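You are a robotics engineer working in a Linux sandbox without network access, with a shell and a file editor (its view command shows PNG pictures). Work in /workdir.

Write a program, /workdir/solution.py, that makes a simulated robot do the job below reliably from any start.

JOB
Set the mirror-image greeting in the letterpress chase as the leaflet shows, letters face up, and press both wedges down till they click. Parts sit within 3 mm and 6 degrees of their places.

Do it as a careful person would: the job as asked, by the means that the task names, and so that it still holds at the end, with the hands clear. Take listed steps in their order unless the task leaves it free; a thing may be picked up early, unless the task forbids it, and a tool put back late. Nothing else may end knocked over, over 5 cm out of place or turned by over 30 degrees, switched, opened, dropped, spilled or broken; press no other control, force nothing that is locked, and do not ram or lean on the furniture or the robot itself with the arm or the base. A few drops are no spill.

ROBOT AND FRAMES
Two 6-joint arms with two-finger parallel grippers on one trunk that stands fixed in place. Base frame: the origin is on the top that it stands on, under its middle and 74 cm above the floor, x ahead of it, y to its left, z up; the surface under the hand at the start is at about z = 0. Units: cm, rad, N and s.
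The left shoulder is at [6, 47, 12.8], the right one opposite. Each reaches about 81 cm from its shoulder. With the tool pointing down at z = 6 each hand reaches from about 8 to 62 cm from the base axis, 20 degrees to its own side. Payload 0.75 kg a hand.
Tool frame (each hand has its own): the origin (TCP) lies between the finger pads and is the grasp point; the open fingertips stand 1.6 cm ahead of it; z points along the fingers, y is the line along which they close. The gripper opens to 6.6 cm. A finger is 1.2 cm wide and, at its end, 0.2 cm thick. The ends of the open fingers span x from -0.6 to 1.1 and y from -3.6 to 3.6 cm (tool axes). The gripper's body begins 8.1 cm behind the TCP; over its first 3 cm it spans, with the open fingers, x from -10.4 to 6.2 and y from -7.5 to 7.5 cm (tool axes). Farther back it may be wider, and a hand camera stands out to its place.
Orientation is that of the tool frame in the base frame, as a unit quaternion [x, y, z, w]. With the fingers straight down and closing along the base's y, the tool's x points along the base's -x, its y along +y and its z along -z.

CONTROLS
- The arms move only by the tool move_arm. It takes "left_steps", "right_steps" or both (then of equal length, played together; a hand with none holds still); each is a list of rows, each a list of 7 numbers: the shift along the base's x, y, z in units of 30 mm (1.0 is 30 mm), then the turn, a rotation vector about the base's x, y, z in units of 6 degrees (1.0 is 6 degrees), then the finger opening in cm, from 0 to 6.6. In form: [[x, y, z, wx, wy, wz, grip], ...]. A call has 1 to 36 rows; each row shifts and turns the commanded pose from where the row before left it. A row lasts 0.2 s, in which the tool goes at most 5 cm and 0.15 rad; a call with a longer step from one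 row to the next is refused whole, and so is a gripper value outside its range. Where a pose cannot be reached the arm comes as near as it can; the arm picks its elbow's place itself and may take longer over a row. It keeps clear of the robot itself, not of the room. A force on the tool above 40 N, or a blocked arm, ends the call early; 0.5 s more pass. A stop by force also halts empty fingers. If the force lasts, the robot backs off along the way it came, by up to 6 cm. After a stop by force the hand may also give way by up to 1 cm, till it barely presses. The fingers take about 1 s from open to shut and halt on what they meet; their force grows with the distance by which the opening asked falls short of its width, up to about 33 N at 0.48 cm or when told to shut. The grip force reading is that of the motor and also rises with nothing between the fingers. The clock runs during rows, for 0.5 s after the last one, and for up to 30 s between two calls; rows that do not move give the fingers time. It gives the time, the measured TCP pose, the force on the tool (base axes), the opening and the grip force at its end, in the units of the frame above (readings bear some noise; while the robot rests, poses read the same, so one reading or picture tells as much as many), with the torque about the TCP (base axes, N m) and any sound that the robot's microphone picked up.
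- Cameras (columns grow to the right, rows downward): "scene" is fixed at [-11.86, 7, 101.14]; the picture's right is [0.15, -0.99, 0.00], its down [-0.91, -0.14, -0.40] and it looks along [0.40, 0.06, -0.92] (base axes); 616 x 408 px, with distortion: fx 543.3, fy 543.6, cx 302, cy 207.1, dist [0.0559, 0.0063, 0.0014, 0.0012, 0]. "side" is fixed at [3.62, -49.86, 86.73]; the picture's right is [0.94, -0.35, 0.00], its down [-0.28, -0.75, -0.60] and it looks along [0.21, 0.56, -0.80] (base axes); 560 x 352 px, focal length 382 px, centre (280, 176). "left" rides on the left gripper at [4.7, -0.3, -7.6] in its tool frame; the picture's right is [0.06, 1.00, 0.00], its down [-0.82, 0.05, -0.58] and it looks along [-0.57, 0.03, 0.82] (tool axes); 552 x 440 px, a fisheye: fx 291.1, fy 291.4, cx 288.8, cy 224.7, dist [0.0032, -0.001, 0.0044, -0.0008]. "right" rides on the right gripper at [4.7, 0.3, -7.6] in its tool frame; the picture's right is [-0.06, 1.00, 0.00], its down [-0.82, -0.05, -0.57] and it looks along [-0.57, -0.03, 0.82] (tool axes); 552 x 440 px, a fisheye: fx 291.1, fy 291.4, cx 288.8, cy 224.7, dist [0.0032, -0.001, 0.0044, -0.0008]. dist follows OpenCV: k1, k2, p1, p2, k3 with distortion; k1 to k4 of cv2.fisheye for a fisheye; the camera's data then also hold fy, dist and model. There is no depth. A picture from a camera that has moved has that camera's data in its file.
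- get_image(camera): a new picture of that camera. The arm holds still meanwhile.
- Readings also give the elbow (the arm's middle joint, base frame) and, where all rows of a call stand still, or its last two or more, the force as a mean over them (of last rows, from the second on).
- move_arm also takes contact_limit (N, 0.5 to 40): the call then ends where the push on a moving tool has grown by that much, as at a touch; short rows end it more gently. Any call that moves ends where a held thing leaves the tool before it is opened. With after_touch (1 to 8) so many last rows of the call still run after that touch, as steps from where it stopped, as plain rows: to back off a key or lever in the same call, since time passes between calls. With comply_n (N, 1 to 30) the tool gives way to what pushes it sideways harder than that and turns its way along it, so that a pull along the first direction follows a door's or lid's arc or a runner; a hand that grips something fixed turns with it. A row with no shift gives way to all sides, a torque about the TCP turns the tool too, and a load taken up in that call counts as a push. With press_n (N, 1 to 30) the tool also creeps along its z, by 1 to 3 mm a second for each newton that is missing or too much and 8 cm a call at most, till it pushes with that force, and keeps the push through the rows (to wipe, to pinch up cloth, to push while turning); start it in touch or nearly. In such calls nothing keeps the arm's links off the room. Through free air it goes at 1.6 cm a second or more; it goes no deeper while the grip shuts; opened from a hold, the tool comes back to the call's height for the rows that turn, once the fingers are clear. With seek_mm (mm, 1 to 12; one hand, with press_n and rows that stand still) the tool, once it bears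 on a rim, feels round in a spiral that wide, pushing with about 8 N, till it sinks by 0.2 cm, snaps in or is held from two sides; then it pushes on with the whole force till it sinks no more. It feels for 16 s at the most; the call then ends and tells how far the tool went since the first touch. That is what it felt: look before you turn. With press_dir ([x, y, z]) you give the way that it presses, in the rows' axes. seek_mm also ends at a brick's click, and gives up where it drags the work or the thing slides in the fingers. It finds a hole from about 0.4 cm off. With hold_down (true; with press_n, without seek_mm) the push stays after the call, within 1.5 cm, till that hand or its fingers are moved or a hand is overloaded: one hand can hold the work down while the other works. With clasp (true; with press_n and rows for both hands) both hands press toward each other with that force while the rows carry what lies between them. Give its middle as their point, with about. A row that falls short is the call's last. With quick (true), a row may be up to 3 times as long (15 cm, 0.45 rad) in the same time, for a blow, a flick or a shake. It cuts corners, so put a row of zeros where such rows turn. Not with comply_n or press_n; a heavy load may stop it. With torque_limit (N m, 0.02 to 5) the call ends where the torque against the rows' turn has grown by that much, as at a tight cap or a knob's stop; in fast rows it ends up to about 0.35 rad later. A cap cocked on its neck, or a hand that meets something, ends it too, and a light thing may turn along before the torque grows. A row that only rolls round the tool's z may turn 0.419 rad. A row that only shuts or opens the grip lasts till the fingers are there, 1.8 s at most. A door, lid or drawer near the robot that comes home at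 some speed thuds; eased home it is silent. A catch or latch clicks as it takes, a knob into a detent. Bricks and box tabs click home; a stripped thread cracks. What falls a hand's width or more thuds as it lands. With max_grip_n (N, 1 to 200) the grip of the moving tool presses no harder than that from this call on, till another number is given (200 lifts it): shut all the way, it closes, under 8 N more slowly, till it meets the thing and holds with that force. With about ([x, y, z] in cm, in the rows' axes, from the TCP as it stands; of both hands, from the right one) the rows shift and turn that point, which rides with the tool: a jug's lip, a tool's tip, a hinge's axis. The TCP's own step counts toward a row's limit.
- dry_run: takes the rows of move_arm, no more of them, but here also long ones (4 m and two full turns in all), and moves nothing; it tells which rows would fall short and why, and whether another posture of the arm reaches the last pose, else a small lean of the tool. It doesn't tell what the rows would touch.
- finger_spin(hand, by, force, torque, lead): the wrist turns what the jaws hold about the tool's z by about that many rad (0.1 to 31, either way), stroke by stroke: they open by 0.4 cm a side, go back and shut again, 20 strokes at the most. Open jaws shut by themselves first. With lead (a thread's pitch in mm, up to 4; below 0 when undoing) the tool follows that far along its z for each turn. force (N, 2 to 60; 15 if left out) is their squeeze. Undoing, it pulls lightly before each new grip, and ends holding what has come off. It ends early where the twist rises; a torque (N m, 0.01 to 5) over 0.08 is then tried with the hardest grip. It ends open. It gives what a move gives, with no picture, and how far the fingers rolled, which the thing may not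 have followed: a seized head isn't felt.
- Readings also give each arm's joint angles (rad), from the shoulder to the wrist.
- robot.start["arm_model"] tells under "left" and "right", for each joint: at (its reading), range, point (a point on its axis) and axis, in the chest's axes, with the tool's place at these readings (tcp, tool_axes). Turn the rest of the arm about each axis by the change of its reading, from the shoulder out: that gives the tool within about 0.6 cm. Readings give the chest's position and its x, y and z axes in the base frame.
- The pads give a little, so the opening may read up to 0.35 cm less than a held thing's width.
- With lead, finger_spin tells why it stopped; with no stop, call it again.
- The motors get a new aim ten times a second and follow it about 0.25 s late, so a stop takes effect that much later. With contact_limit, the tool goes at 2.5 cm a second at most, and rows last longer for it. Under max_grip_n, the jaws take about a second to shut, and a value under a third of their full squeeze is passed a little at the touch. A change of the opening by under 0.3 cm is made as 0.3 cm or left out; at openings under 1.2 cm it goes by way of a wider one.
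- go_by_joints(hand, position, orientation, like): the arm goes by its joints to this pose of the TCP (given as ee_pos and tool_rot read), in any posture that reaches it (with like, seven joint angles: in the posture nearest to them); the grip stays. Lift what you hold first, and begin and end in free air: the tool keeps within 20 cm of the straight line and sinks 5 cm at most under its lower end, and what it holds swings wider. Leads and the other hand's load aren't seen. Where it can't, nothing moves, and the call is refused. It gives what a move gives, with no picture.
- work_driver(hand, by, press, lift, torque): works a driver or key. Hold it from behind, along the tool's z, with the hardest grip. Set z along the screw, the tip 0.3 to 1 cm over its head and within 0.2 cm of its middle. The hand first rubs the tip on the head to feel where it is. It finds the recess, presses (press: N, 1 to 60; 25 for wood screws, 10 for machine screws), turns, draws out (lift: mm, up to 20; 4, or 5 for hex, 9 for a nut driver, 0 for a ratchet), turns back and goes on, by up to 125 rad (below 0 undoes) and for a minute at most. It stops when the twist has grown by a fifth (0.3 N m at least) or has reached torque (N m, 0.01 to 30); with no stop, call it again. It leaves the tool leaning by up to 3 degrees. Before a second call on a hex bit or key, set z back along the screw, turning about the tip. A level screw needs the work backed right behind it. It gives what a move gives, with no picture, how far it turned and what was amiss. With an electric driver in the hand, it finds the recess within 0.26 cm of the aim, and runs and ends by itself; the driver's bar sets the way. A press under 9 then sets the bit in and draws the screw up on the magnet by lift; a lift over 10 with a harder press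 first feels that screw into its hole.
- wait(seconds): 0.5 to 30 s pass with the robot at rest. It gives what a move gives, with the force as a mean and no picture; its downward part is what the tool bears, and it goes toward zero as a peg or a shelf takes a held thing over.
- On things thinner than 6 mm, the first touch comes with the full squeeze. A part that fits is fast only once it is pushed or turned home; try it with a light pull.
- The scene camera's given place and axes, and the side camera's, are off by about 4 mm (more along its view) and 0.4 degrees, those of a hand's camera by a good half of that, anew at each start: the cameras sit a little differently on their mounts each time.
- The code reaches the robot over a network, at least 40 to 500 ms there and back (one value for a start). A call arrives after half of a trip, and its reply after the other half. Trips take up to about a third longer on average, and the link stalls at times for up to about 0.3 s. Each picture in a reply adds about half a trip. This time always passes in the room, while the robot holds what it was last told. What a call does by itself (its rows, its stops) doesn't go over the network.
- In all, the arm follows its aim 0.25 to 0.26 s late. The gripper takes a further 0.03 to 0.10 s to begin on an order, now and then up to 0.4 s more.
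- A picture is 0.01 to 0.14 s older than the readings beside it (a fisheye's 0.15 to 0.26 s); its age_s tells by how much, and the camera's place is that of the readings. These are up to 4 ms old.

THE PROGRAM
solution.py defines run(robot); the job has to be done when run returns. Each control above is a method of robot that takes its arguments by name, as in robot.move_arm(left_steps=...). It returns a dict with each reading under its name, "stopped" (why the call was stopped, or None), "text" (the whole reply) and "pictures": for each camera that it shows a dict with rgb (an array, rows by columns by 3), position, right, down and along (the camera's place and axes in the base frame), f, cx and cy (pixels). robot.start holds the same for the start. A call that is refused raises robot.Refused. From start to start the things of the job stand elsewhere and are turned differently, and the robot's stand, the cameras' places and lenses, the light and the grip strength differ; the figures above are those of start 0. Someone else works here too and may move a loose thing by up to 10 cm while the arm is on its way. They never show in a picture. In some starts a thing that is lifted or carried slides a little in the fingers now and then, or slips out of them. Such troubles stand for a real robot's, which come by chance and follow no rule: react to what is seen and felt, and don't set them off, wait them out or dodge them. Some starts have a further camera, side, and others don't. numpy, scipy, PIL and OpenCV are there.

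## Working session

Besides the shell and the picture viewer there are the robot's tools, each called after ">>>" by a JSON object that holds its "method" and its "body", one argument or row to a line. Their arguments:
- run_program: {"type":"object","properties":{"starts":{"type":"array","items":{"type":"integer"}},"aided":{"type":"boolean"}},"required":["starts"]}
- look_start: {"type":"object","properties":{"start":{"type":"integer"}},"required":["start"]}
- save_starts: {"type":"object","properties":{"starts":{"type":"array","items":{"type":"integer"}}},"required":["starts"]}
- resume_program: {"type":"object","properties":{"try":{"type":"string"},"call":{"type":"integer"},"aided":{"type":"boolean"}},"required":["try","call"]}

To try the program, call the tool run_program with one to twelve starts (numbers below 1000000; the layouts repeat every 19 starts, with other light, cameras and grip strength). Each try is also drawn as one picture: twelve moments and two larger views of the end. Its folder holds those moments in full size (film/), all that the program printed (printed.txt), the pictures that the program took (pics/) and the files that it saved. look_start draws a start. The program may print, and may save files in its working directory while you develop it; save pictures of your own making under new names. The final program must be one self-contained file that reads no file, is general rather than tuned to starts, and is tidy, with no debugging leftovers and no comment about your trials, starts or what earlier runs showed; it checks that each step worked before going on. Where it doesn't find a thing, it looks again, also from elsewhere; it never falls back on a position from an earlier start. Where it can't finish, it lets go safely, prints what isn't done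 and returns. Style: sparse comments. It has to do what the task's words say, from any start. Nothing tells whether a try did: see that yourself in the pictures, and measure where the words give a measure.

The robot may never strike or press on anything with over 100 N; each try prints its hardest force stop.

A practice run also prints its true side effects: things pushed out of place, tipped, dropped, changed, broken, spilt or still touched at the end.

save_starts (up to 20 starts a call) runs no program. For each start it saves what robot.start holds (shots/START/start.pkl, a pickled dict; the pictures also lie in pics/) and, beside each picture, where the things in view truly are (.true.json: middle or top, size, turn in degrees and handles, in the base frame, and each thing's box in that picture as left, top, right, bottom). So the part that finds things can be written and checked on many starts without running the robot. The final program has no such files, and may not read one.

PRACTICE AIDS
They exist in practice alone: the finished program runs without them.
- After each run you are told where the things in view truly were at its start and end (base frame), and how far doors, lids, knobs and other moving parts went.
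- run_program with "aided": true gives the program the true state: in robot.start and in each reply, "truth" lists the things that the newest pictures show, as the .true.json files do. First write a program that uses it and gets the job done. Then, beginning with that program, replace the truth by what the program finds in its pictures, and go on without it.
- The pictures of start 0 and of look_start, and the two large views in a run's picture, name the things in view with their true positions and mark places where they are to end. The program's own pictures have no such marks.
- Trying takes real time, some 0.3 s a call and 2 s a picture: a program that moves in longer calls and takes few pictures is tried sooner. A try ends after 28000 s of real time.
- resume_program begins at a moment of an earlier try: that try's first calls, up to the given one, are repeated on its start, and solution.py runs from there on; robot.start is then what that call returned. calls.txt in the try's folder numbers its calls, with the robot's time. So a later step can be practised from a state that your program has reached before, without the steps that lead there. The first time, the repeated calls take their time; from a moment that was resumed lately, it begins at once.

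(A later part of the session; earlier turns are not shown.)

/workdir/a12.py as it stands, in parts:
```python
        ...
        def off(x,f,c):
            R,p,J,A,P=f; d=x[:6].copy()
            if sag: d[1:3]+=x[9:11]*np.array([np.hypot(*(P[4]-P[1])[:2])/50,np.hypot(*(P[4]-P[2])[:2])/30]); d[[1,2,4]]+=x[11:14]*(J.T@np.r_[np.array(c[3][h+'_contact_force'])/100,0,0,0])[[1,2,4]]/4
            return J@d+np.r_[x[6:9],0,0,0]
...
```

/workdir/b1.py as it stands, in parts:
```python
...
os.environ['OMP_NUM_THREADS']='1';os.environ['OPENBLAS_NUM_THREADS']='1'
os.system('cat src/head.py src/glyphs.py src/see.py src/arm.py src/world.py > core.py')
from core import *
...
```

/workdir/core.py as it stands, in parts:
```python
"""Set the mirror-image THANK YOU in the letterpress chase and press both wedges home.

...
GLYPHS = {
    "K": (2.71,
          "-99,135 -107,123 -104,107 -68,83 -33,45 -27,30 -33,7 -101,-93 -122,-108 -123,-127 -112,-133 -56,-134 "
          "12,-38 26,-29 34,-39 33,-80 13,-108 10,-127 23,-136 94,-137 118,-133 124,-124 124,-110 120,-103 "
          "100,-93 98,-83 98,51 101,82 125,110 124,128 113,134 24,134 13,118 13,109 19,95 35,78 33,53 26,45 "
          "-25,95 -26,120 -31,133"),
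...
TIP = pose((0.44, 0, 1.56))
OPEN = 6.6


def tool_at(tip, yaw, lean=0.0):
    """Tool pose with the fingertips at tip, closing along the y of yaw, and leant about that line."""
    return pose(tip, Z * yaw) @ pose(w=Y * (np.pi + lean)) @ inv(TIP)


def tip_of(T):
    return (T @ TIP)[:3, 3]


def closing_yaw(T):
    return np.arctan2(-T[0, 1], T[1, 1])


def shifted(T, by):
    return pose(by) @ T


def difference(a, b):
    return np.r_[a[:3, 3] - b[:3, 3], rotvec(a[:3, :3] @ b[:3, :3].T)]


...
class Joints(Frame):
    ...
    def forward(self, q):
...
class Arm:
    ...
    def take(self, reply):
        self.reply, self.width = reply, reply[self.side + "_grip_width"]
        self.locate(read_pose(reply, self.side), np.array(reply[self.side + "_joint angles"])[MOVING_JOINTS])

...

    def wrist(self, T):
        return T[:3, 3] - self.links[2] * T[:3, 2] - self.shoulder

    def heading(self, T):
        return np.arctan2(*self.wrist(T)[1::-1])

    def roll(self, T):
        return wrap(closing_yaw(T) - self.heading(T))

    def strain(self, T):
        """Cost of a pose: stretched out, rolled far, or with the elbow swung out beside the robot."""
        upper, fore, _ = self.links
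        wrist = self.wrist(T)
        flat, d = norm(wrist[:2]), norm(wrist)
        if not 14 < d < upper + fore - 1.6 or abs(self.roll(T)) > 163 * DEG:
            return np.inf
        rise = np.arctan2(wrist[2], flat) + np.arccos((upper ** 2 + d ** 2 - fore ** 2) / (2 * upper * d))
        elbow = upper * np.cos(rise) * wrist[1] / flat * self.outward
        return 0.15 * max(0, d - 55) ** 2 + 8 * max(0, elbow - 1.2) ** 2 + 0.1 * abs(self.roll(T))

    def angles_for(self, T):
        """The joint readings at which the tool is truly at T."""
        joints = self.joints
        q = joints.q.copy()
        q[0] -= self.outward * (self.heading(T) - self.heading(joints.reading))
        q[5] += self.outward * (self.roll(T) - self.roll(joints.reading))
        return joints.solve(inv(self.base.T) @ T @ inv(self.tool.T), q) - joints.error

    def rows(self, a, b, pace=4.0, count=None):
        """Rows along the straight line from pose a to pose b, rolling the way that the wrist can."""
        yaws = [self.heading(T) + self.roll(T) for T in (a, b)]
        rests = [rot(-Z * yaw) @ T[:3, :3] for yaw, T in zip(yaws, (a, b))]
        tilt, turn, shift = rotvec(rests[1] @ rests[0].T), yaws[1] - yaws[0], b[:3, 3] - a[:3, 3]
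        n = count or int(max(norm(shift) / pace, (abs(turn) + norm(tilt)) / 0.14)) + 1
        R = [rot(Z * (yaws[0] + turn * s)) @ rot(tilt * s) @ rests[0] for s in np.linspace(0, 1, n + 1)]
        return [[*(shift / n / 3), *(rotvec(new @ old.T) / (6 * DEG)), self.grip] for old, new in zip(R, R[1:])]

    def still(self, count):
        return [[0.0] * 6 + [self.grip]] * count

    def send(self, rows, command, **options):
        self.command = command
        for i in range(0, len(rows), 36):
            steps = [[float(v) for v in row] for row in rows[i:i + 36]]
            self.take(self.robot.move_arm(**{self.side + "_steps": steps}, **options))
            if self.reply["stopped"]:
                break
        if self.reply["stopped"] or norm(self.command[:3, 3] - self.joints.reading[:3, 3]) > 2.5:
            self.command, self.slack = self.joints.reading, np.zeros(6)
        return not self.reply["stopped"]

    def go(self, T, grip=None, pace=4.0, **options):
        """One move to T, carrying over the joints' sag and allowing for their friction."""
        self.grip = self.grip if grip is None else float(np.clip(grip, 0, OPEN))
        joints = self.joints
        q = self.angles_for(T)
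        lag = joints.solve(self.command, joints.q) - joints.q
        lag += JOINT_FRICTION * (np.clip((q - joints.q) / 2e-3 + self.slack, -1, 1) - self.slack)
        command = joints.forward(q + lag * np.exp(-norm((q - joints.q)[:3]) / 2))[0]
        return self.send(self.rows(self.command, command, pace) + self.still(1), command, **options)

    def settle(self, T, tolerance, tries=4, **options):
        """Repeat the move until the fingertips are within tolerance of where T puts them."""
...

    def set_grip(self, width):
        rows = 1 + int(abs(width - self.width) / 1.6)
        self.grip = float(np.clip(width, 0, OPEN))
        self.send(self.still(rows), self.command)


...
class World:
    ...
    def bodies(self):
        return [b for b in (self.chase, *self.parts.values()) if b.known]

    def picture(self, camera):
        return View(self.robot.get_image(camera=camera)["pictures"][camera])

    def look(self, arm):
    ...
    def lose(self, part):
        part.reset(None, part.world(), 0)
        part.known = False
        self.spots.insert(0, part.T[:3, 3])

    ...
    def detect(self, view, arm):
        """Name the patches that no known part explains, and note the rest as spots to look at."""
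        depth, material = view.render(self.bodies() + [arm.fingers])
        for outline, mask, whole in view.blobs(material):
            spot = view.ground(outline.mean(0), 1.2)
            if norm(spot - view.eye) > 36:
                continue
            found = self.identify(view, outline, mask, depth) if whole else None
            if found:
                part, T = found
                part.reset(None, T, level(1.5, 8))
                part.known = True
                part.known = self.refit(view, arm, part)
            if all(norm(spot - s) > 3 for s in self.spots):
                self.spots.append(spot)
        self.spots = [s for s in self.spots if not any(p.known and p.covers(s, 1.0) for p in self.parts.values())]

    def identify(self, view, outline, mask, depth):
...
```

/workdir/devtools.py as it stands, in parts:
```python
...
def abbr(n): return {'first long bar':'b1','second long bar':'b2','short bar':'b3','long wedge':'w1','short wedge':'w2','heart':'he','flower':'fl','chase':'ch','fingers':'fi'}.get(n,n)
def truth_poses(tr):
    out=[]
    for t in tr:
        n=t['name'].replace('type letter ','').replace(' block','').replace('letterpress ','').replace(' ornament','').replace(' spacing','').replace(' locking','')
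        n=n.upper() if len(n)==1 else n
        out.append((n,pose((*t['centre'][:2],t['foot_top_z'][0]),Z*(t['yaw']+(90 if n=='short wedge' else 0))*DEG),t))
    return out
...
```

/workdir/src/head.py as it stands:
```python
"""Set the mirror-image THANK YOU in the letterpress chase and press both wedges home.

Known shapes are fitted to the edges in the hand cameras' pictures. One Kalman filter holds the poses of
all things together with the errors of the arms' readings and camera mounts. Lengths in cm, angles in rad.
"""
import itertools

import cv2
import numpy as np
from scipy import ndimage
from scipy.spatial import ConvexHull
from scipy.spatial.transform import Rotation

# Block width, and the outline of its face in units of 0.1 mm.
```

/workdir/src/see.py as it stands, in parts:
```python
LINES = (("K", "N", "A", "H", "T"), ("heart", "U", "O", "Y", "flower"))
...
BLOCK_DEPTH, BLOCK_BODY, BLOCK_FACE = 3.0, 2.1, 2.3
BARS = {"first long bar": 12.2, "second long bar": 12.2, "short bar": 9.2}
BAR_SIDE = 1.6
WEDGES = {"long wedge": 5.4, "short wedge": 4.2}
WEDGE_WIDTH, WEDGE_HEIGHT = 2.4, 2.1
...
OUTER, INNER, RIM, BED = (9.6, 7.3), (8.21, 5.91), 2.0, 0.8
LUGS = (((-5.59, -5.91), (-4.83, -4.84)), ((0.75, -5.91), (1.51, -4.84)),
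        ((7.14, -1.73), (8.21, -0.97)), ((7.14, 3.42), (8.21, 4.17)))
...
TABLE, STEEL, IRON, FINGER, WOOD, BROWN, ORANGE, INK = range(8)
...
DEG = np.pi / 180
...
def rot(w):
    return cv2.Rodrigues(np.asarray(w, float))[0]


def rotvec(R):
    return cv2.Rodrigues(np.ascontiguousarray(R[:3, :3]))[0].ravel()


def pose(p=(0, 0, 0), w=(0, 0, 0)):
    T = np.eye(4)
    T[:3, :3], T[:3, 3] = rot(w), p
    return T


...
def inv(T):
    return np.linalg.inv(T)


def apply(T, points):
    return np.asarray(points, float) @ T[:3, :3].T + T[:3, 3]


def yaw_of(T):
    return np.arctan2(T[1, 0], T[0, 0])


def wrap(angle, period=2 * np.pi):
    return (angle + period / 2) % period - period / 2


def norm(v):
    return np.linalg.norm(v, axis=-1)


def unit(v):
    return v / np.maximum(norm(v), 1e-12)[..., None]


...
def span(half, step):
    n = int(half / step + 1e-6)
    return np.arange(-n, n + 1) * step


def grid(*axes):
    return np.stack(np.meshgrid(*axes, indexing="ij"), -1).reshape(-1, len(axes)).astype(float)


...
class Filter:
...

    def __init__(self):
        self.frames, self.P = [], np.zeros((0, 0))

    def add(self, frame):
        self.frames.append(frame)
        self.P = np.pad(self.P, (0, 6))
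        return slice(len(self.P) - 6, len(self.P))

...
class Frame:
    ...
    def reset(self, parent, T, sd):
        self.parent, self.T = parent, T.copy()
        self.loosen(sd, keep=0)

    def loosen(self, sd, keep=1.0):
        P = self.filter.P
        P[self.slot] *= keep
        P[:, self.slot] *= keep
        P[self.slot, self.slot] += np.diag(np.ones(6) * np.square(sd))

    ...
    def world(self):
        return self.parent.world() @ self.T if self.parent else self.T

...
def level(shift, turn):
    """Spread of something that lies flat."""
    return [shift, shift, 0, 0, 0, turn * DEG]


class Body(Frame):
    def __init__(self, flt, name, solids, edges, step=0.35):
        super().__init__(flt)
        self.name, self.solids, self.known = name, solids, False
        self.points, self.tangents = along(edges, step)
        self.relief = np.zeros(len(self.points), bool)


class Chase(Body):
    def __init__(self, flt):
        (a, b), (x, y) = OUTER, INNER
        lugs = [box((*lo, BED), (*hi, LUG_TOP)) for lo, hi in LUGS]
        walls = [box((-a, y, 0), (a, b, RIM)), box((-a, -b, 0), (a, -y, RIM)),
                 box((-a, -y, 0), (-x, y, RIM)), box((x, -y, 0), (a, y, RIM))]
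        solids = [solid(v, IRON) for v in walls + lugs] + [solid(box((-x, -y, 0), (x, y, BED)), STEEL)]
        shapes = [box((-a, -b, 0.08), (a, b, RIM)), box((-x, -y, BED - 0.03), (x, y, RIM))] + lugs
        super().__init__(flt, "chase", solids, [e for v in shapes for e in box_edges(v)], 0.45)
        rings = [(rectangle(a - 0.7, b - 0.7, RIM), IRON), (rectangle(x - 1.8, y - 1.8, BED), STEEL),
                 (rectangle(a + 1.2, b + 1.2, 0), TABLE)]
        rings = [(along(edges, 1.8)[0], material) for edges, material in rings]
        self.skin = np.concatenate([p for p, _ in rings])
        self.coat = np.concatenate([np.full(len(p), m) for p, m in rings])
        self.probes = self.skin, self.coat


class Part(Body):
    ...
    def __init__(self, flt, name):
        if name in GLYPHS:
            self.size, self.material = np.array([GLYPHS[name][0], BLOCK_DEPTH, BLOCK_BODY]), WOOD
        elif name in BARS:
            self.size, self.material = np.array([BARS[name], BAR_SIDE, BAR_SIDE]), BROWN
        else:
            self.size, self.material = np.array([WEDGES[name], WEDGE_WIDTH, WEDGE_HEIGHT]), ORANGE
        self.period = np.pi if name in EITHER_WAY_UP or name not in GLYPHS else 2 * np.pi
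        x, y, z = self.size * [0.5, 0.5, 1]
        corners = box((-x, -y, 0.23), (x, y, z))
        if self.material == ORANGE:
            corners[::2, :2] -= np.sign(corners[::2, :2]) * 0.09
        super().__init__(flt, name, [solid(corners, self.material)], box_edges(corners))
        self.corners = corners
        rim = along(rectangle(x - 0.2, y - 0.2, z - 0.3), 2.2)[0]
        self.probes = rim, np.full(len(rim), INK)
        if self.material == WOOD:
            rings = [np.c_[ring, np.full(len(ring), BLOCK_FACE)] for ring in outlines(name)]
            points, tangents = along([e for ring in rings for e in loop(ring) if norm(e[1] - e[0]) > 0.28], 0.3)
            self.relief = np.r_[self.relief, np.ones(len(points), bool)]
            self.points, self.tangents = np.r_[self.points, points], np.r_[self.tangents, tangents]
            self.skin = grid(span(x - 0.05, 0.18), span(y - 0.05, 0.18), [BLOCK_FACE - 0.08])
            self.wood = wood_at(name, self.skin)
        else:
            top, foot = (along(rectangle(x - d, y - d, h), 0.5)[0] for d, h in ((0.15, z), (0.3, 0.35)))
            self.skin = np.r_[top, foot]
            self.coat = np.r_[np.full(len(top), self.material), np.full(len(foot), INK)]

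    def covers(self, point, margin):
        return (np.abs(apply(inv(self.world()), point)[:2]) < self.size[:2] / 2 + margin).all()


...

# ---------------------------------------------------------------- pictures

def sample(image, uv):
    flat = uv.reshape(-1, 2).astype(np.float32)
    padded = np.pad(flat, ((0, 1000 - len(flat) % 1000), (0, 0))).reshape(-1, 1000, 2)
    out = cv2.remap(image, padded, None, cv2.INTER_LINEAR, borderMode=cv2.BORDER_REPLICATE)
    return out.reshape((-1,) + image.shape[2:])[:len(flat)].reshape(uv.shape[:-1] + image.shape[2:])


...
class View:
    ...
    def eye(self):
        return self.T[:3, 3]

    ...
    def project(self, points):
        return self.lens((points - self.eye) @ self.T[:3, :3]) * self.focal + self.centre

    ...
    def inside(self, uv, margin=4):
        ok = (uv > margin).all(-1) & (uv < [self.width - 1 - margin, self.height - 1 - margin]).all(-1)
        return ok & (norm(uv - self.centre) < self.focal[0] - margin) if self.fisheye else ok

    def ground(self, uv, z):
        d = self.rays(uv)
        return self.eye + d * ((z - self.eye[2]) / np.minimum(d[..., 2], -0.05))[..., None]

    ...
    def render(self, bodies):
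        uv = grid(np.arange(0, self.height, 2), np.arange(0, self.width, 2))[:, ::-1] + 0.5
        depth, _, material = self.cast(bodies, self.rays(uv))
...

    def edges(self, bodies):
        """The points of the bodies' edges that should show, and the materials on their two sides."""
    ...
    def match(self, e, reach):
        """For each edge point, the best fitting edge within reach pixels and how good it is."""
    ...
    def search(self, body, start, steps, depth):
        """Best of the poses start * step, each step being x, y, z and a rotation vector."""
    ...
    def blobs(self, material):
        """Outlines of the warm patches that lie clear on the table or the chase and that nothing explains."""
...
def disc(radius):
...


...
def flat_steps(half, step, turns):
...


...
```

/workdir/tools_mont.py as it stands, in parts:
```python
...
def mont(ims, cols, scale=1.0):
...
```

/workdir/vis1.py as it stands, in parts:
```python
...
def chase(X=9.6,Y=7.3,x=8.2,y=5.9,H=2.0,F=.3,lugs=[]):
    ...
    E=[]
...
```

```bash
cd /workdir; python - <<'E'
s=open('src/arm.py').read()
s=s.replace('''def tip_of(T):
    return (T @ TIP)[:3, 3]


def closing_yaw(T):
    return np.arctan2(-T[0, 1], T[1, 1])
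''','''def tip_of(T):
    return (T @ TIP)[..., :3, 3]


def closing_yaw(T):
    return np.arctan2(-T[..., 0, 1], T[..., 1, 1])
''')
a=s.index("    def wrist(self, T):"); b=s.index("    def angles_for")
s=s[:a]+'''    def wrist(self, T):
        return T[..., :3, 3] - self.links[2] * T[..., :3, 2] - self.shoulder

    def heading(self, T):
        wrist = self.wrist(T)
        return np.arctan2(wrist[..., 1], wrist[..., 0])

    def roll(self, T):
        return wrap(closing_yaw(T) - self.heading(T))

    def strain(self, T):
        """Cost of poses: stretched out, rolled far, or with the elbow swung out beside the robot."""
        upper, fore, _ = self.links
        wrist, roll = self.wrist(T), np.abs(self.roll(T))
        flat, d = norm(wrist[..., :2]), norm(wrist)
        bend = np.arccos(np.clip((upper ** 2 + d ** 2 - fore ** 2) / (2 * upper * d), -1, 1))
        elbow = upper * np.cos(np.arctan2(wrist[..., 2], flat) + bend) * wrist[..., 1] / flat * self.outward
        cost = 0.15 * np.maximum(d - 55, 0) ** 2 + 6 * np.maximum(elbow - 1.2, 0) ** 2 + 0.1 * roll
        cost += np.maximum(roll / DEG - 150, 0) ** 2 / 50
        return cost + 1e3 * ((d < 14) | (d > upper + fore - 1.5) | (roll > 167 * DEG))

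'''+s[b:]
a=s.index("    def rows(self"); b=s.index("    def still")
s=s[:a]+'''    def path(self, a, b, count=None, pace=4.0):
        """Poses along the straight line from a to b, rolling the way that the wrist can."""
        yaws = [self.heading(T) + self.roll(T) for T in (a, b)]
        rests = [rot(-Z * yaw) @ T[:3, :3] for yaw, T in zip(yaws, (a, b))]
        tilt, turn, shift = rotvec(rests[1] @ rests[0].T), yaws[1] - yaws[0], b[:3, 3] - a[:3, 3]
        count = count or int(max(norm(shift) / pace, (abs(turn) + norm(tilt)) / 0.14)) + 1
        poses = np.array([pose(a[:3, 3] + shift * s, Z * (yaws[0] + turn * s)) @ pose(w=tilt * s)
                          for s in np.linspace(0, 1, count + 1)])
        poses[:, :3, :3] = poses[:, :3, :3] @ rests[0]
        return poses

    def rows(self, poses):
        return [[*map(float, difference(b, a) / ROW_UNITS), self.grip] for a, b in zip(poses, poses[1:])]

    def can_follow(self, poses):
        goals = [self.command] + [self.joints.forward(self.angles_for(T))[0] for T in poses]
        rows = [row for a, b in zip(goals, goals[1:]) for row in self.rows(self.path(a, b, 3))]
        try:
            return "would fall short" not in self.robot.dry_run(**{self.side + "_steps": rows})["text"]
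        except self.robot.Refused:
            return True

'''+s[b:]
s=s.replace('''            steps = [[float(v) for v in row] for row in rows[i:i + 36]]
            self.take(self.robot.move_arm(**{self.side + "_steps": steps}, **options))
''','''            self.take(self.robot.move_arm(**{self.side + "_steps": rows[i:i + 36]}, **options))
''')
s=s.replace("self.rows(self.command, command, pace)","self.rows(self.path(self.command, command, pace=pace))")
s=s.replace("OPEN = 6.6\n","OPEN = 6.6\nROW_UNITS = np.array([3, 3, 3, 6 * DEG, 6 * DEG, 6 * DEG])\n")
s=s.replace('''def difference(a, b):
    return np.r_[a[:3, 3] - b[:3, 3], rotvec(a[:3, :3] @ b[:3, :3].T)]
''','''def raised(T, height):
    """The tool pose T with its fingertips no lower than height."""
    T = np.array(T)
    T[..., 2, 3] += np.maximum(height - tip_of(T)[..., 2], 0)
    return T


def difference(a, b):
    return np.r_[a[:3, 3] - b[:3, 3], rotvec(a[:3, :3] @ b[:3, :3].T)]
''')
open('src/arm.py','w').write(s)
s=open('src/see.py').read()
s=s.replace('''def rotvec(R):
    return cv2.Rodrigues(np.ascontiguousarray(R[:3, :3]))[0].ravel()
''','''def rotvec(R):
    return Rotation.from_matrix(R[:3, :3]).as_rotvec()
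''')
s=s.replace('''    def covers(self, point, margin):
        return (np.abs(apply(inv(self.world()), point)[:2]) < self.size[:2] / 2 + margin).all()
''','')
s=s.replace('''        self.relief = np.zeros(len(self.points), bool)


class Chase(Body):
''','''        self.relief = np.zeros(len(self.points), bool)

    def distance(self, points):
        """How far the points lie outside the body's footprint."""
        return (np.abs(apply(inv(self.world()), points)[..., :2]) - self.size[:2] / 2).max(-1)


class Chase(Body):
    size = np.array([*OUTER, RIM / 2]) * 2

''')
s=s.replace("        self.skin = np.concatenate([p for p, _ in rings])","        self.skin = np.concatenate([p for p, _ in rings])").replace("            self.coat = np.r_[np.full(len(top), self.material), np.full(len(foot), INK)]\n\n\n\n","            self.coat = np.r_[np.full(len(top), self.material), np.full(len(foot), INK)]\n\n\n")
open('src/see.py','w').write(s)
s=open('src/world.py').read()
s=s.replace("p.known and p.covers(s, 1.0)","p.known and p.distance(s) < 1")
open('src/world.py','w').write(s)
E
cat > src/plan.py <<'E'


# ---------------------------------------------------------------- finding things and getting about

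ROOM = np.arange(-20.0, 90), np.arange(-80.0, 80)
HAND = np.array([[-10.4, 3, -8.1], [-10.4, -3, -8.1], [-12.5, 0, -12], [6.2, 3, -8.1], [6.2, -3, -8.1],
                 [2, 7.5, -8.1], [2, -7.5, -8.1], [-4, 7.5, -8.1], [-4, -7.5, -8.1]])
TRAVEL = 6.5


class Stuck(Exception):
    pass


class Scout(World):
    """Moves the hands about clear of the room, and looks for things."""

    def __init__(self, robot):
        super().__init__(robot)
        self.room = np.full([len(axis) for axis in ROOM], -20, np.float32)
        self.parked, self.visited = set(), []

    def intrusion(self, points):
        """How far the points lie within what stands round the free part of the table."""
        return sample(self.room, points[..., 1::-1] - [ROOM[1][0], ROOM[0][0]])

    def cost(self, arm, T):
        hand = HAND @ np.swapaxes(T[..., :3, :3], -1, -2) + T[..., None, :3, 3]
        return arm.strain(T) + 0.7 * np.maximum(self.intrusion(hand).max(-1) + 1.5, 0) ** 2

    def travel(self, arm, goal, grip=None):
        """Lift, then go to goal; round by a point in the open if the straight way is tight."""
        for other in self.arms:
            if other is not arm and other not in self.parked:
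                self.park(other)
        self.fly(arm, goal, grip)

    def fly(self, arm, goal, grip):
        self.parked.discard(arm)
        height = min(TRAVEL, tip_of(goal)[2])
        if tip_of(arm.T)[2] < height - 0.8:
            arm.go(raised(arm.T, height), pace=2)
        start, direct = arm.T, arm.path(arm.T, goal, 8)
        bearable = self.cost(arm, direct[[0, -1]]).max() + 1.5
        ways = [(self.cost(arm, direct).max(), [goal])]
        if ways[0][0] > bearable:
            for T, (x, y) in itertools.product(direct[::2], grid([22, 30, 38], arm.outward * np.array([2, 14, 26]))):
                via = shifted(T, [x - T[0, 3], y - T[1, 3], 0])
                worst = self.cost(arm, np.r_[arm.path(start, via, 5), arm.path(via, goal, 5)]).max()
                ways.append((max(worst, bearable) + 0.01 * norm(via[:3, 3] - T[:3, 3]), [via, goal]))
        for T in min(ways, key=first)[1]:
            if not arm.go(T, grip):
                return

    def park(self, arm):
        tip = (31, 40, 19) if arm.outward > 0 else (23, -33, 25)
        self.fly(arm, raised(arm.T, 10), None)
        self.fly(arm, tool_at(tip, -arm.outward * 20 * DEG), OPEN)
        self.parked.add(arm)

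    def viewpoint(self, arm, point, height, roll=None):
        """The cost and the pose of a good view of a point."""
        back = unit((arm.shoulder - point) * [1, 1, 0])
        poses = np.array([tool_at([*(point + back * d)[:2], height], yaw, lean) for d in range(-8, 21, 4)
                          for yaw in np.arange(0, 360, 20) * DEG for lean in span(20, 20) * DEG])
        cameras = poses @ arm.mount
        ray = np.einsum("nji,nj->ni", cameras[:, :3, :3], point - cameras[:, :3, 3])
        aside = ray[:, :2] / np.maximum(ray[:, 2:], 1) - [0, -0.35]
        turn = arm.roll(poses) - (arm.roll(arm.T) if roll is None else roll)
        cost = self.cost(arm, poses) + norm(aside * [2.5, 7]) ** 2 + 0.15 * norm(ray)
        cost += np.abs(turn) * (0.3 if roll is None else 3) + 8 * (1 + poses[:, 2, 2])
        return cost.min(), poses[cost.argmin()]

    def inspect(self, point, height=12, arm=None, roll=None):
        views = [(*self.viewpoint(a, point, height, roll), a) for a in ([arm] if arm else self.arms)]
        cost, T, arm = min(views, key=lambda v: v[0] + 4 * (v[2] in self.parked))
        if cost < 60:
            self.travel(arm, T, OPEN)
            self.look(arm)

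    def overview(self):
        """Clear the scene camera's view; note the chase, the loose things and what stands round them."""
        for arm in self.arms:
            self.park(arm)
        view = self.picture("scene")
        depth = np.full(view.light.shape, 1e3, np.float32)
        score, T = view.search(self.chase, pose((32, 3, 0)), flat_steps(28, 1.3, np.arange(0, 180, 10) * DEG), depth)
        score, T = view.search(self.chase, T, flat_steps(1.2, 0.3, span(9, 1.5) * DEG), depth)
        if not self.chase.known or self.chase.distance(T[:3, 3]) > -4:
            self.chase.reset(None, T, level(1.2, 2.5))
            self.chase.known, self.lug_votes = True, 0.0
        cells = grid(*ROOM, [0])
        blocked = np.zeros(len(cells), bool)
        for view in (view, View(self.robot.start["pictures"]["scene"])):
            uv = view.project(cells)
            blocked |= view.inside(uv) & (sample(view.looks[STEEL], uv) > 0.5)
            for outline, _, _ in view.blobs(view.render([self.chase])[1]):
                self.note(view.ground(outline.mean(0), 1.2))
        blocked &= (self.chase.distance(cells) > 2) & (cells[:, 0] > 8)
        blocked = ndimage.binary_opening(blocked.reshape(self.room.shape), disc(2))
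        blocked = ndimage.binary_opening(ndimage.binary_closing(blocked, disc(2)), disc(4))
        blocked |= (norm(cells) < 3.5).reshape(blocked.shape)
        self.room = np.float32(ndimage.distance_transform_edt(blocked) - ndimage.distance_transform_edt(~blocked))

    def calibrate(self, arm):
        for height, roll in ((17, 0), (14, 80), (12, -60)):
            self.inspect(self.chase.T[:3, 3], height, arm, roll * DEG * arm.outward)

    def find(self, parts):
        """Look at the unexplained spots, then all over the table, until the parts are known."""
        sweep = [p for p in grid(np.arange(10, 60, 12), np.arange(-34, 50, 14), [1.2]) if self.intrusion(p) < 0]
        for attempt in range(3):
            visited = []
            while not all(p.known for p in parts):
                active = min(self.arms, key=lambda a: a in self.parked)
                spots = [s for s in self.spots + sweep * (attempt > 0)
                         if self.intrusion(s) < 2 and all(norm(s - v) > 2 for v in visited)]
                if not spots:
                    break
                mine = lambda s: s[1] * active.outward > -6
                visited.append(min(spots, key=lambda s: norm(s - tip_of(active.T)) + 100 * (not mine(s))))
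                self.inspect(visited[-1], (11, 14, 8)[attempt], roll=(None, None, 1.5)[attempt])
            else:
                return
            self.overview()
        raise Stuck("could not find: " + ", ".join(p.name for p in parts if not p.known))
E
cat > src/job.py <<'E'


# ---------------------------------------------------------------- the job

LEANS = span(24, 8) * DEG
GRIP_DEPTH = 0.75


def layout():
    """Each part's pose in the chase, in the leaflet's order, packed into the corner where the first line begins."""
    places, (left, y) = {}, (-INNER[0], INNER[1])
    for line, bar in zip(LINES, BARS):
        x = left
        for name in line:
            width = GLYPHS[name][0]
            places[name] = pose((x + width / 2, y - BLOCK_DEPTH / 2, BED))
            x += width
        y -= BLOCK_DEPTH + BAR_SIDE
        places[bar] = pose((left + BARS[bar] / 2, y + BAR_SIDE / 2, BED))
    x = left + BARS["first long bar"] + BAR_SIDE
    places["short bar"] = pose((x - BAR_SIDE / 2, INNER[1] - BARS["short bar"] / 2, BED), Z * np.pi / 2)
    places["long wedge"] = pose(((LUGS[0][1][0] + LUGS[1][0][0]) / 2, (y - INNER[1]) / 2, BED))
    places["short wedge"] = pose(((x + INNER[0]) / 2, (LUGS[2][1][1] + LUGS[3][0][1]) / 2, BED), Z * np.pi / 2)
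    return places


PLACES = layout()


def grips(part, crosswise):
    """Tool poses in the part's frame: closing across its y, and if allowed its x."""
    turns = range(4) if crosswise and part.size[0] < 5 else (0, 2)
    return np.array([tool_at((0, 0, part.size[2] - GRIP_DEPTH), k * np.pi / 2, lean) for k in turns for lean in LEANS])


def gripped_width(part, grip):
    return part.size[np.abs(grip[:3, 1]).argmax()]


def lean_of(T):
    return np.arccos(np.clip(-T[..., 2, 2], -1, 1))


class Job(Scout):
    def __init__(self, robot):
        super().__init__(robot)
        self.clicked = set()

    def run(self):
        self.overview()
        for arm in self.arms[::-1]:
            self.calibrate(arm)
        self.find(list(self.parts.values()))
        for name in PLACES:
            self.set(self.parts[name])
        for name in WEDGES:
            self.press(self.parts[name])
        self.inspect(self.chase.T[:3, 3])
        for arm in self.arms:
            self.park(arm)

    def set(self, part):
        for _ in range(6):
            if part.known and part.parent is self.chase:
                self.tidy(part)
                return
            self.find([part])
            self.move(part)
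        raise Stuck("could not set the " + part.name)

    # ---- choosing how

    def grip_costs(self, arm, part, T, options):
        """Cost of holding the part at each of the poses T in each of the ways."""
        tools = T[..., None, :, :] @ options
        return np.maximum(self.cost(arm, tools), self.cost(arm, raised(tools, TRAVEL))) + 6 * lean_of(options) ** 2

    def crowding(self, part, options):
        tools = part.world() @ options
        reach = np.array([gripped_width(part, g) for g in options])[:, None] / 2
        fingers = np.array([tip_of(tools) + s * (reach + out) * tools[:, :3, 1] + side * tools[:, :3, 0]
                            for s in (1, -1) for out in (0.4, 1.1) for side in (-0.6, 0.6)])
        gap = np.min([b.distance(fingers).min(0) for b in self.bodies() if b is not part], axis=0)
        return 40 * np.clip(0.2 - gap, 0, 1)

    def homes(self, part):
        return np.array([PLACES[part.name] @ pose(w=Z * a) for a in np.arange(0, 6, part.period)])

    def free_poses(self, part):
        points = grid(np.arange(12, 50, 3), np.arange(-24, 28, 3), [0])
        room = np.min([b.distance(points) for b in self.bodies() if b is not part]
                      + [norm(points - s) - 2 for s in self.spots] + [-self.intrusion(points) - 2], axis=0)
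        points = points[room > min(part.size[:2].max() / 2 + 2.8, room.max() - 0.5)]
        return np.array([pose(p, Z * a) for p in points for a in np.arange(0, 360, 30) * DEG])

    def plans(self, part):
        """Ways to take the part to its place, or else to a spot on the table from where that is easier."""
        straight, any_way = grips(part, False), grips(part, True)
        homes = self.homes(part)
        plans, into = [], {}
        for arm in self.arms:
            into[arm] = self.grip_costs(arm, part, self.chase.T @ homes, straight)
            total = into[arm] + self.grip_costs(arm, part, part.world(), straight) + self.crowding(part, straight)
            plans += [(c + (arm in self.parked), arm, straight[j], self.chase, homes[i])
                      for (i, j), c in np.ndenumerate(total)]
        if min(map(first, plans)) > 8:
            stops = self.free_poses(part)
            onward = np.min([(self.grip_costs(a, part, stops, straight) + into[a].min(0)).min(1) for a in self.arms], 0)
            for arm in self.arms:
                total = (self.grip_costs(arm, part, stops, any_way) + onward[:, None] + 7
                         + self.grip_costs(arm, part, part.world(), any_way) + self.crowding(part, any_way))
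                plans += [(total[i, j], arm, any_way[j], None, stops[i]) for j, i in enumerate(total.argmin(0))]
        return sorted(plans, key=first)

    def move(self, part):
        for cost, arm, grip, parent, goal in self.plans(part)[:8]:
            ends = part.world() @ grip, (parent.T @ goal if parent else goal) @ grip
            if cost < 1e3 and arm.can_follow([T for end in ends for T in (raised(end, TRAVEL), end, raised(end, TRAVEL))]):
                break
        else:
            raise Stuck("cannot reach the " + part.name)
        if self.pick(arm, part, grip):
            if parent:
                self.insert(arm, part, goal)
            else:
                self.put_down(arm, part, goal)

    # ---- handling

    def pick(self, arm, part, grip):
        width, planned = gripped_width(part, grip), part.world()
        self.travel(arm, raised(planned @ grip, TRAVEL), width + 2)
        for height in (part.size[2] + 1.0, 0):
            self.look(arm)
            change = difference(part.world(), planned)
            if not self.seen(part) or norm(change[:3]) > 2 or norm(change[3:]) > 0.25:
                return False
            arm.settle(raised(part.world() @ grip, height), 0.12 if height == 0 else 0.3, 3, pace=1.5)
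        self.look(arm)
        if not self.seen(part):
            return False
        arm.settle(part.world() @ grip, 0.15, 2)
        arm.set_grip(0)
        if not -0.45 < arm.width - width < 0.2:
            arm.set_grip(width + 2)
            return False
        held = inv(arm.T) @ part.world()
        across = np.abs(held[1, :3]).argmax()
        held[:3, :3] = rot(np.cross(held[:3, across], Y) * np.sign(held[1, across])) @ held[:3, :3]
        held[1, 3] = 0
        part.reset(arm.tool, held, [0.15, 0.1, 0.15, 2 * DEG, 3 * DEG, 2 * DEG])
        arm.held = part
        arm.go(raised(arm.T, TRAVEL), pace=1.5)
        return self.holds(arm)

    def holds(self, arm):
        part = arm.held
        self.look(arm)
        if part.known and arm.width > part.size.min() - 0.5:
            return True
        arm.held = None
        self.lose(part)
        return False

    def bring(self, arm, goal, tolerance, tries=3):
        """Move the held part to a pose."""
        return arm.settle(goal @ inv(arm.held.T), tolerance, tries, pace=1.2)

    def release(self, arm, parent, spread):
        part = arm.held
        T = inv(parent.T) @ part.world() if parent else part.world()
        arm.set_grip(arm.width + spread)
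        arm.held = None
        part.reset(parent, pose((*T[:2, 3], BED if parent else 0), Z * yaw_of(T)), level(0.2, 3))
        if parent and part.name in WEDGES:
            part.T[2, 3] = T[2, 3]
            part.loosen([0, 0, 0.3, 3 * DEG, 3 * DEG, 0])
        arm.go(raised(arm.T, TRAVEL), pace=1.2)
        self.look(arm)

    def put_down(self, arm, part, goal):
        self.travel(arm, raised(goal @ inv(part.T), TRAVEL))
        if self.holds(arm):
            self.bring(arm, shifted(goal, Z), 0.4)
            self.bring(arm, goal, 0.12)
            self.release(arm, None, 2)

    def insert(self, arm, part, home):
        """Lower the part a little way off its place, and slide it up against what is there already."""
        def at(x, y, z):
            return self.chase.T @ shifted(home, (x, y, z))

        lift = 0.3 if part.name in LINES[1] else 0.08
        if part.name in GLYPHS:
            aside, snug, spread = (0.45, -0.4), (-0.1, 0.1), 1.5
        elif part.name == "short bar":
            aside, snug, spread = (1.0, -0.45), (1.0, 0.05), 0.7
        elif part.name in BARS:
            aside, snug, spread = (0.45, -1.05), (-0.05, -1.05), 0.7
        else:
            aside, snug, spread, lift = (0, 0), (0, 0), 1.2, 0.4
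        self.travel(arm, raised(at(*aside, 0) @ inv(part.T), TRAVEL))
        for height, tolerance in ((2.7, 0.15), (2.4, 0.08), (lift, 0.12)):
            if not self.holds(arm):
                return
            self.bring(arm, at(*aside, height), tolerance)
        if not self.holds(arm):
            return
        self.bring(arm, at(*snug, lift), 0.05, 3)
        if self.holds(arm):
            self.release(arm, self.chase, spread)

    def pusher(self, tip, yaws):
        """The hand and the pose for putting the shut fingertips at a point."""
        options = np.array([tool_at(tip, yaw, lean) for yaw in yaws for lean in LEANS])
        costs = [self.grip_costs(arm, None, np.eye(4), options) + (arm in self.parked) for arm in self.arms]
        i, j = np.unravel_index(np.argmin(costs), np.shape(costs))
        return self.arms[i], options[j]

    def tidy(self, part):
        if part.name in BARS:
            self.shove(part, -X if part.name == "short bar" else Y)

    def shove(self, part, way):
        """Push the part along an axis of the chase with the flat of the shut fingers until it is home."""
        half = np.abs(PLACES[part.name][:3, :3] @ part.size) @ np.abs(way) / 2
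        height = BED + part.size[2] - 0.7

        def tip(T, back):
            return apply(self.chase.T, [*(T[:3, 3] - way * (half + back))[:2], height])

        yaw = yaw_of(self.chase.T) + np.arctan2(-way[0], way[1])
        arm, tool = self.pusher(tip(part.T, 0.7), (yaw, yaw + np.pi))

        def at(T, back):
            return shifted(tool, tip(T, back) - tip_of(tool))

        self.travel(arm, raised(tool, TRAVEL - 1), 0)
        for level_, tolerance in ((3.6, 0.15), (0, 0.12)):
            self.look(arm)
            arm.settle(raised(at(part.T, 0.75), level_), tolerance, 3, pace=1.2)
        home = part.T.copy()
        home[:3, 3] += way * (way @ (PLACES[part.name] - part.T)[:3, 3])
        for _ in range(4):
            arm.go(at(home, 0.2), pace=0.5)
            self.look(arm)
            if way @ (home - part.T)[:3, 3] < 0.08:
                break
        arm.go(shifted(arm.T, self.chase.T[:3, :3] @ way * -0.2 + Z * 4), pace=1.2)
        self.look(arm)

    def press(self, part):
        top = apply(part.world(), Z * part.size[2])
        arm, tool = self.pusher(top, yaw_of(part.world()) + np.arange(4) * np.pi / 2)
        self.travel(arm, raised(tool, TRAVEL), 0)
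        self.look(arm)
        arm.settle(shifted(tool, Z * 0.5), 0.15, pace=1.2)
        self.look(arm)
        for force in (5, 15, 28):
            arm.send(arm.still(10), arm.command, press_n=force, press_dir=[0, 0, -1])
            part.loosen([0.1, 0.1, 0.3, 0.03, 0.03, 0.03])
            self.look(arm)
        arm.command = arm.joints.reading
        arm.go(raised(arm.T, TRAVEL), pace=1.2)
        self.look(arm)


def run(robot):
    try:
        Job(robot).run()
    except Stuck as why:
        print("Not done:", why)
E
python - <<'E'
s=open('/workdir/src/world.py').read()
s=s.replace('''            if all(norm(spot - s) > 3 for s in self.spots):
                self.spots.append(spot)
        self.spots = [s for s in self.spots if not any(p.known and p.distance(s) < 1 for p in self.parts.values())]
''','''            self.note(spot)

    def note(self, spot):
        if all(norm(spot - s) > 3 for s in self.spots):
            self.spots.append(spot)
        self.spots = [s for s in self.spots if not any(p.known and p.distance(s) < 1.3 for p in self.parts.values())]
''')
open('/workdir/src/world.py','w').write(s)
E
cat > src/devtail.py <<'E'


# ======== development wrapper
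import time as _time, pickle as _pickle, traceback as _tb, functools as _ft
np.set_printoptions(suppress=True, precision=2, linewidth=200)
_S = dict(n=0, pic=0, truth={}, log=None, job=None, t=0, rec=[])
def _abbr(n): return {'first long bar':'b1','second long bar':'b2','short bar':'b3','long wedge':'w1','short wedge':'w2','heart':'he','flower':'fl','chase':'ch','fingers':'fi'}.get(n,n)
def _log(*a):
    _S['log'].write(' '.join(str(x) for x in a) + '\n'); _S['log'].flush()
def _v(x, f='%.2f'): return '(' + ' '.join(f % a for a in x) + ')'
class _Robot:
    def __init__(s, r): s._r = r; s.start = r.start; s.Refused = r.Refused
    def __getattr__(s, name):
        f = getattr(s._r, name)
        def call(**k):
            r = f(**k); _S['n'] += 1
            _S['t'] = r.get('time_s', _S['t'])
            if r.get('truth'): _S['truth'] = r['truth']
            odd = [x for x in r['text'].split('\n') if not x.startswith(('left_', 'right_', 'chest', 'time', 'truth', 'hardest', 'stops so'))] if name != 'get_image' else []
            if odd: _log('   #%d %s says: %s' % (_S['n'], name, ' | '.join(odd)[:400]))
            return r
        return call
def _true(b):
    best = None
    for t in _S['truth']:
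        n = t['name'].replace('type letter ', '').replace(' block', '').replace('letterpress ', '').replace(' ornament', '').replace(' spacing', '').replace(' locking', '')
        n = n.upper() if len(n) == 1 else n
        if n == b.name or n == 'long bar' and 'long bar' in b.name:
            T = pose((*t['centre'][:2], t['foot_top_z'][0]), Z * (t['yaw'] + (90 if n == 'short wedge' else 0)) * DEG)
            if best is None or norm(T[:3, 3] - b.world()[:3, 3]) < norm(best[0][:3, 3] - b.world()[:3, 3]): best = T, t
    return best
def _rel(j, p):
    T = inv(j.chase.T) @ p.world(); H = PLACES[p.name]
    o = '%s est%s y%.1f t%.1f' % (_abbr(p.name), _v((T - H)[:3, 3]), wrap(yaw_of(T) - yaw_of(H), p.period) / DEG, np.arccos(min(1, T[2, 2])) / DEG)
    a, c = _true(p), _true(j.chase)
    if a and c:
        T = inv(c[0]) @ a[0]; o += ' true%s y%.0f t%.0f' % (_v((T - H)[:3, 3]), wrap(yaw_of(T) - yaw_of(H), p.period) / DEG, a[1]['tilt'])
    return o
def _overlay(w, a, s=1.5):
    v = w.view; e = v.edges(w.bodies() + [a.fingers]); off, good = v.match(e, 2)
    im = cv2.resize(((v.image[..., ::-1].clip(0, 2) / 2) ** .75 * 255).astype(np.uint8), None, fx=s, fy=s, interpolation=cv2.INTER_CUBIC)
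    for u, o, g, b in zip(e['uv'], off, good, e['bold'] | e['relief']):
        if b: cv2.circle(im, tuple(np.round((u + .5) * s - .5).astype(int)), 1, (0, 255, 0) if g > .3 and abs(o) < 1.3 else (0, 0, 255) if g <= .3 else (255, 0, 255), -1)
    cv2.putText(im, str(_S['n']), (5, 25), 0, .8, (0, 255, 255), 2)
    return im
def _wrap(cls, name, after=None, before=None):
    f = getattr(cls, name, None)
    if f is None: return
    @_ft.wraps(f)
    def g(self, *a, **k):
        c = before(self, *a, **k) if before else None
        r = f(self, *a, **k)
        if after: after(self, r, c, *a, **k)
        return r
    setattr(cls, name, g)
def _looked(w, r, before, arm, *a, **k):
    now = set(w.bodies()); p = arm.held or _S.get('part')
    o = '  #%d look %s' % (_S['n'], arm.side[0]) + ''.join(' %s:%d/%.2f' % (_abbr(b.name), *v) for b, v in w.report.items() if b is p or v[0] >= 12 and (v[1] < .65 or b is w.chase))
    if now - before: o += ' +' + ','.join(_abbr(b.name) for b in now - before)
    if before - now: o += ' LOST ' + ','.join(_abbr(b.name) for b in before - now)
    if p and p.known:
        if w.chase.distance(p.world()[:3, 3]) < 0: o += ' ' + _rel(w, p)
        if arm.held or w.chase.distance(p.world()[:3, 3]) > 0: o += ' tip-in-part' + _v(apply(inv(p.world()), tip_of(arm.T))) + ' lean%.1f' % (lean_of(inv(p.world()) @ arm.T) / DEG)
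    _log(o); cv2.imwrite('v%04d.jpg' % _S['n'], _overlay(w, arm), [1, 85])
def _went(arm, r, c, T, *a, **k):
    d = difference(arm.T @ TIP, T @ TIP)
    if _S.get('part') and _S['job'].chase.known: d[:3] = d[:3] @ _S['job'].chase.T[:3, :3]
    _log('  #%d go %s %s miss%s %s w%.2f F%s' % (_S['n'], arm.side[0], _v(tip_of(T), '%.1f'), _v(d[:3]), _v(d[3:] / DEG, '%.1f'), arm.width, _v(arm.reply[arm.side + '_contact_force'], '%.0f')))
def _step(name):
    def f(j, *a, **k):
        o = []
        for x in a:
            if isinstance(x, Part): _S['part'] = x; o.append(_abbr(x.name))
            elif isinstance(x, Arm): o.append(x.side)
            elif isinstance(x, np.ndarray) and x.shape == (4, 4): o.append(_v(x[:3, 3], '%.1f') + ('lean%.0f yaw%.0f' % (lean_of(x) / DEG, closing_yaw(x) / DEG) if x[2, 2] < 0 else ''))
            elif isinstance(x, np.ndarray): o.append(_v(x, '%.1f'))
            elif isinstance(x, list): o.append(len(x))
        _log('#%d t%.0f %s' % (_S['n'], _S['t'], name.upper()), *o)
    return f
_wrap(World, 'look', _looked, lambda w, *a, **k: set(w.bodies()))
_wrap(Arm, 'go', _went)
_wrap(Arm, 'set_grip', lambda arm, r, c, w: _log('  #%d grip %.1f -> %.2f f%.0f' % (_S['n'], w, arm.width, arm.reply[arm.side + '_gripper_force'])))
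_wrap(Job, 'plans', lambda j, r, c, *a, **k: _log('  plans', [(round(float(p[0]), 1), p[1].side[0], 'in' if p[3] else 'relay') for p in r[:3]]))
for _n in ('overview', 'find', 'pick', 'insert', 'put_down', 'release', 'shove', 'press', 'park', 'inspect', 'right', 'check', 'extract', 'nudge', 'seat'): _wrap(Job, _n, None, _step(_n))
_wrap(Job, '__init__', lambda j, *a: _S.update(job=j))
_run = run
def run(robot):
    _S.update(log=open('log.txt', 'w'), n=0, part=None, truth={}); t0 = _time.time()
    try: _run(_Robot(robot))
    except Exception: _log(_tb.format_exc()); print(_tb.format_exc()[-600:])
    j = _S['job']
    for p in j.parts.values():
        if p.known: _log('END', _rel(j, p))
    print('calls %d sim %.0f real %.0f cpu %.0f' % (_S['n'], _S['t'], _time.time() - t0, _time.process_time()))
E
cat > build.sh <<'E'
#!/bin/bash
cd /workdir
cat src/head.py src/glyphs.py src/see.py src/arm.py src/world.py src/plan.py src/job.py > core.py
if [ "$1" = final ]; then grep -v '#DEV' core.py > solution.py; else cat core.py src/devtail.py > solution.py; fi
python -c "import solution"
E
chmod +x build.sh; ./build.sh; sed -i "s#os.system.*#os.system('./build.sh')#" b1.py
cat > b2.py <<'E'
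from devtools import *
import pickle,json,time
from tools_mont import mont
ims=[]
for i in range(19):
    st=pickle.load(open(f'shots/{i}/start.pkl','rb'))
    class R:
        start=st
        def get_image(s,camera): return st
    j=Job(R()); j.park=lambda a:None; j.overview(); j.parked=set()
    tt=truth_poses(sum((json.load(open(f'shots/{i}/pics/000_{c}.true.json'))['things'] for c in('scene','left','right')),[]))
    seen={}
    for n,T,t in tt: seen[(n,round(T[0,3]),round(T[1,3]))]=T
    used=set()
    for (n,_,_),T in seen.items():
        if n=='chase': j.chase.T=T; continue
        if n=='long bar': n='second long bar' if 'first long bar' in used else 'first long bar'
        used.add(n); j.parts[n].T=T; j.parts[n].known=True
    far=[s for s in j.spots if all(p.distance(s)>1.5 for p in j.parts.values())]; ns=len(j.spots); j.spots=[]
    o=[];t0=time.time()
    for n,p in j.parts.items():
        if not p.known: o.append(abbr(n)+'?'); continue
        c,arm,g,par,goal=j.plans(p)[0]
        if c>5 or not par: o.append('%s:%s%.0f%s'%(abbr(n),arm.side[0],c,'' if par else 'R'))
    print(i,'spots',ns,len(far),' '.join(o),'%.1fs'%(time.time()-t0))
    im=np.dstack([np.uint8(j.room>0)*255]*3); 
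    for p in j.bodies(): cv2.circle(im,(int(p.T[1,3]+80),int(p.T[0,3]+20)),1,(0,255,0),-1)
    for s in far: cv2.circle(im,(int(s[1]+80),int(s[0]+20)),1,(0,0,255),-1)
    ims.append(np.pad(im[::-1,::-1],((1,1),(1,1),(0,0)),constant_values=128))
cv2.imwrite('tmp/a.png',mont(ims,5,1.6))
E
python b2.py
```

```text
0 spots 17 2 A:l9R 0.1s
1 spots 18 3 N:l8 0.1s
2 spots 9 5 b3:r22 0.1s
3 spots 9 6  0.0s
4 spots 12 0  0.0s
5 spots 10 5  0.0s
6 spots 12 2 H:l9R w1:r7R w2:r5 0.2s
7 spots 12 3 A:l8 b2:r1008 w1:r7R 0.1s
8 spots 14 4  0.0s
9 spots 14 1  0.0s
10 spots 12 4  0.0s
11 spots 9 4 H:l8R T:l8R 0.2s
12 spots 15 1 Y:l13R 0.1s
13 spots 15 1  0.0s
14 spots 12 1  0.0s
15 spots 17 3 A:l9R 0.1s
16 spots 9 4  0.0s
17 spots 18 5  0.0s
18 spots 19 4 b1:r16 0.0s
```

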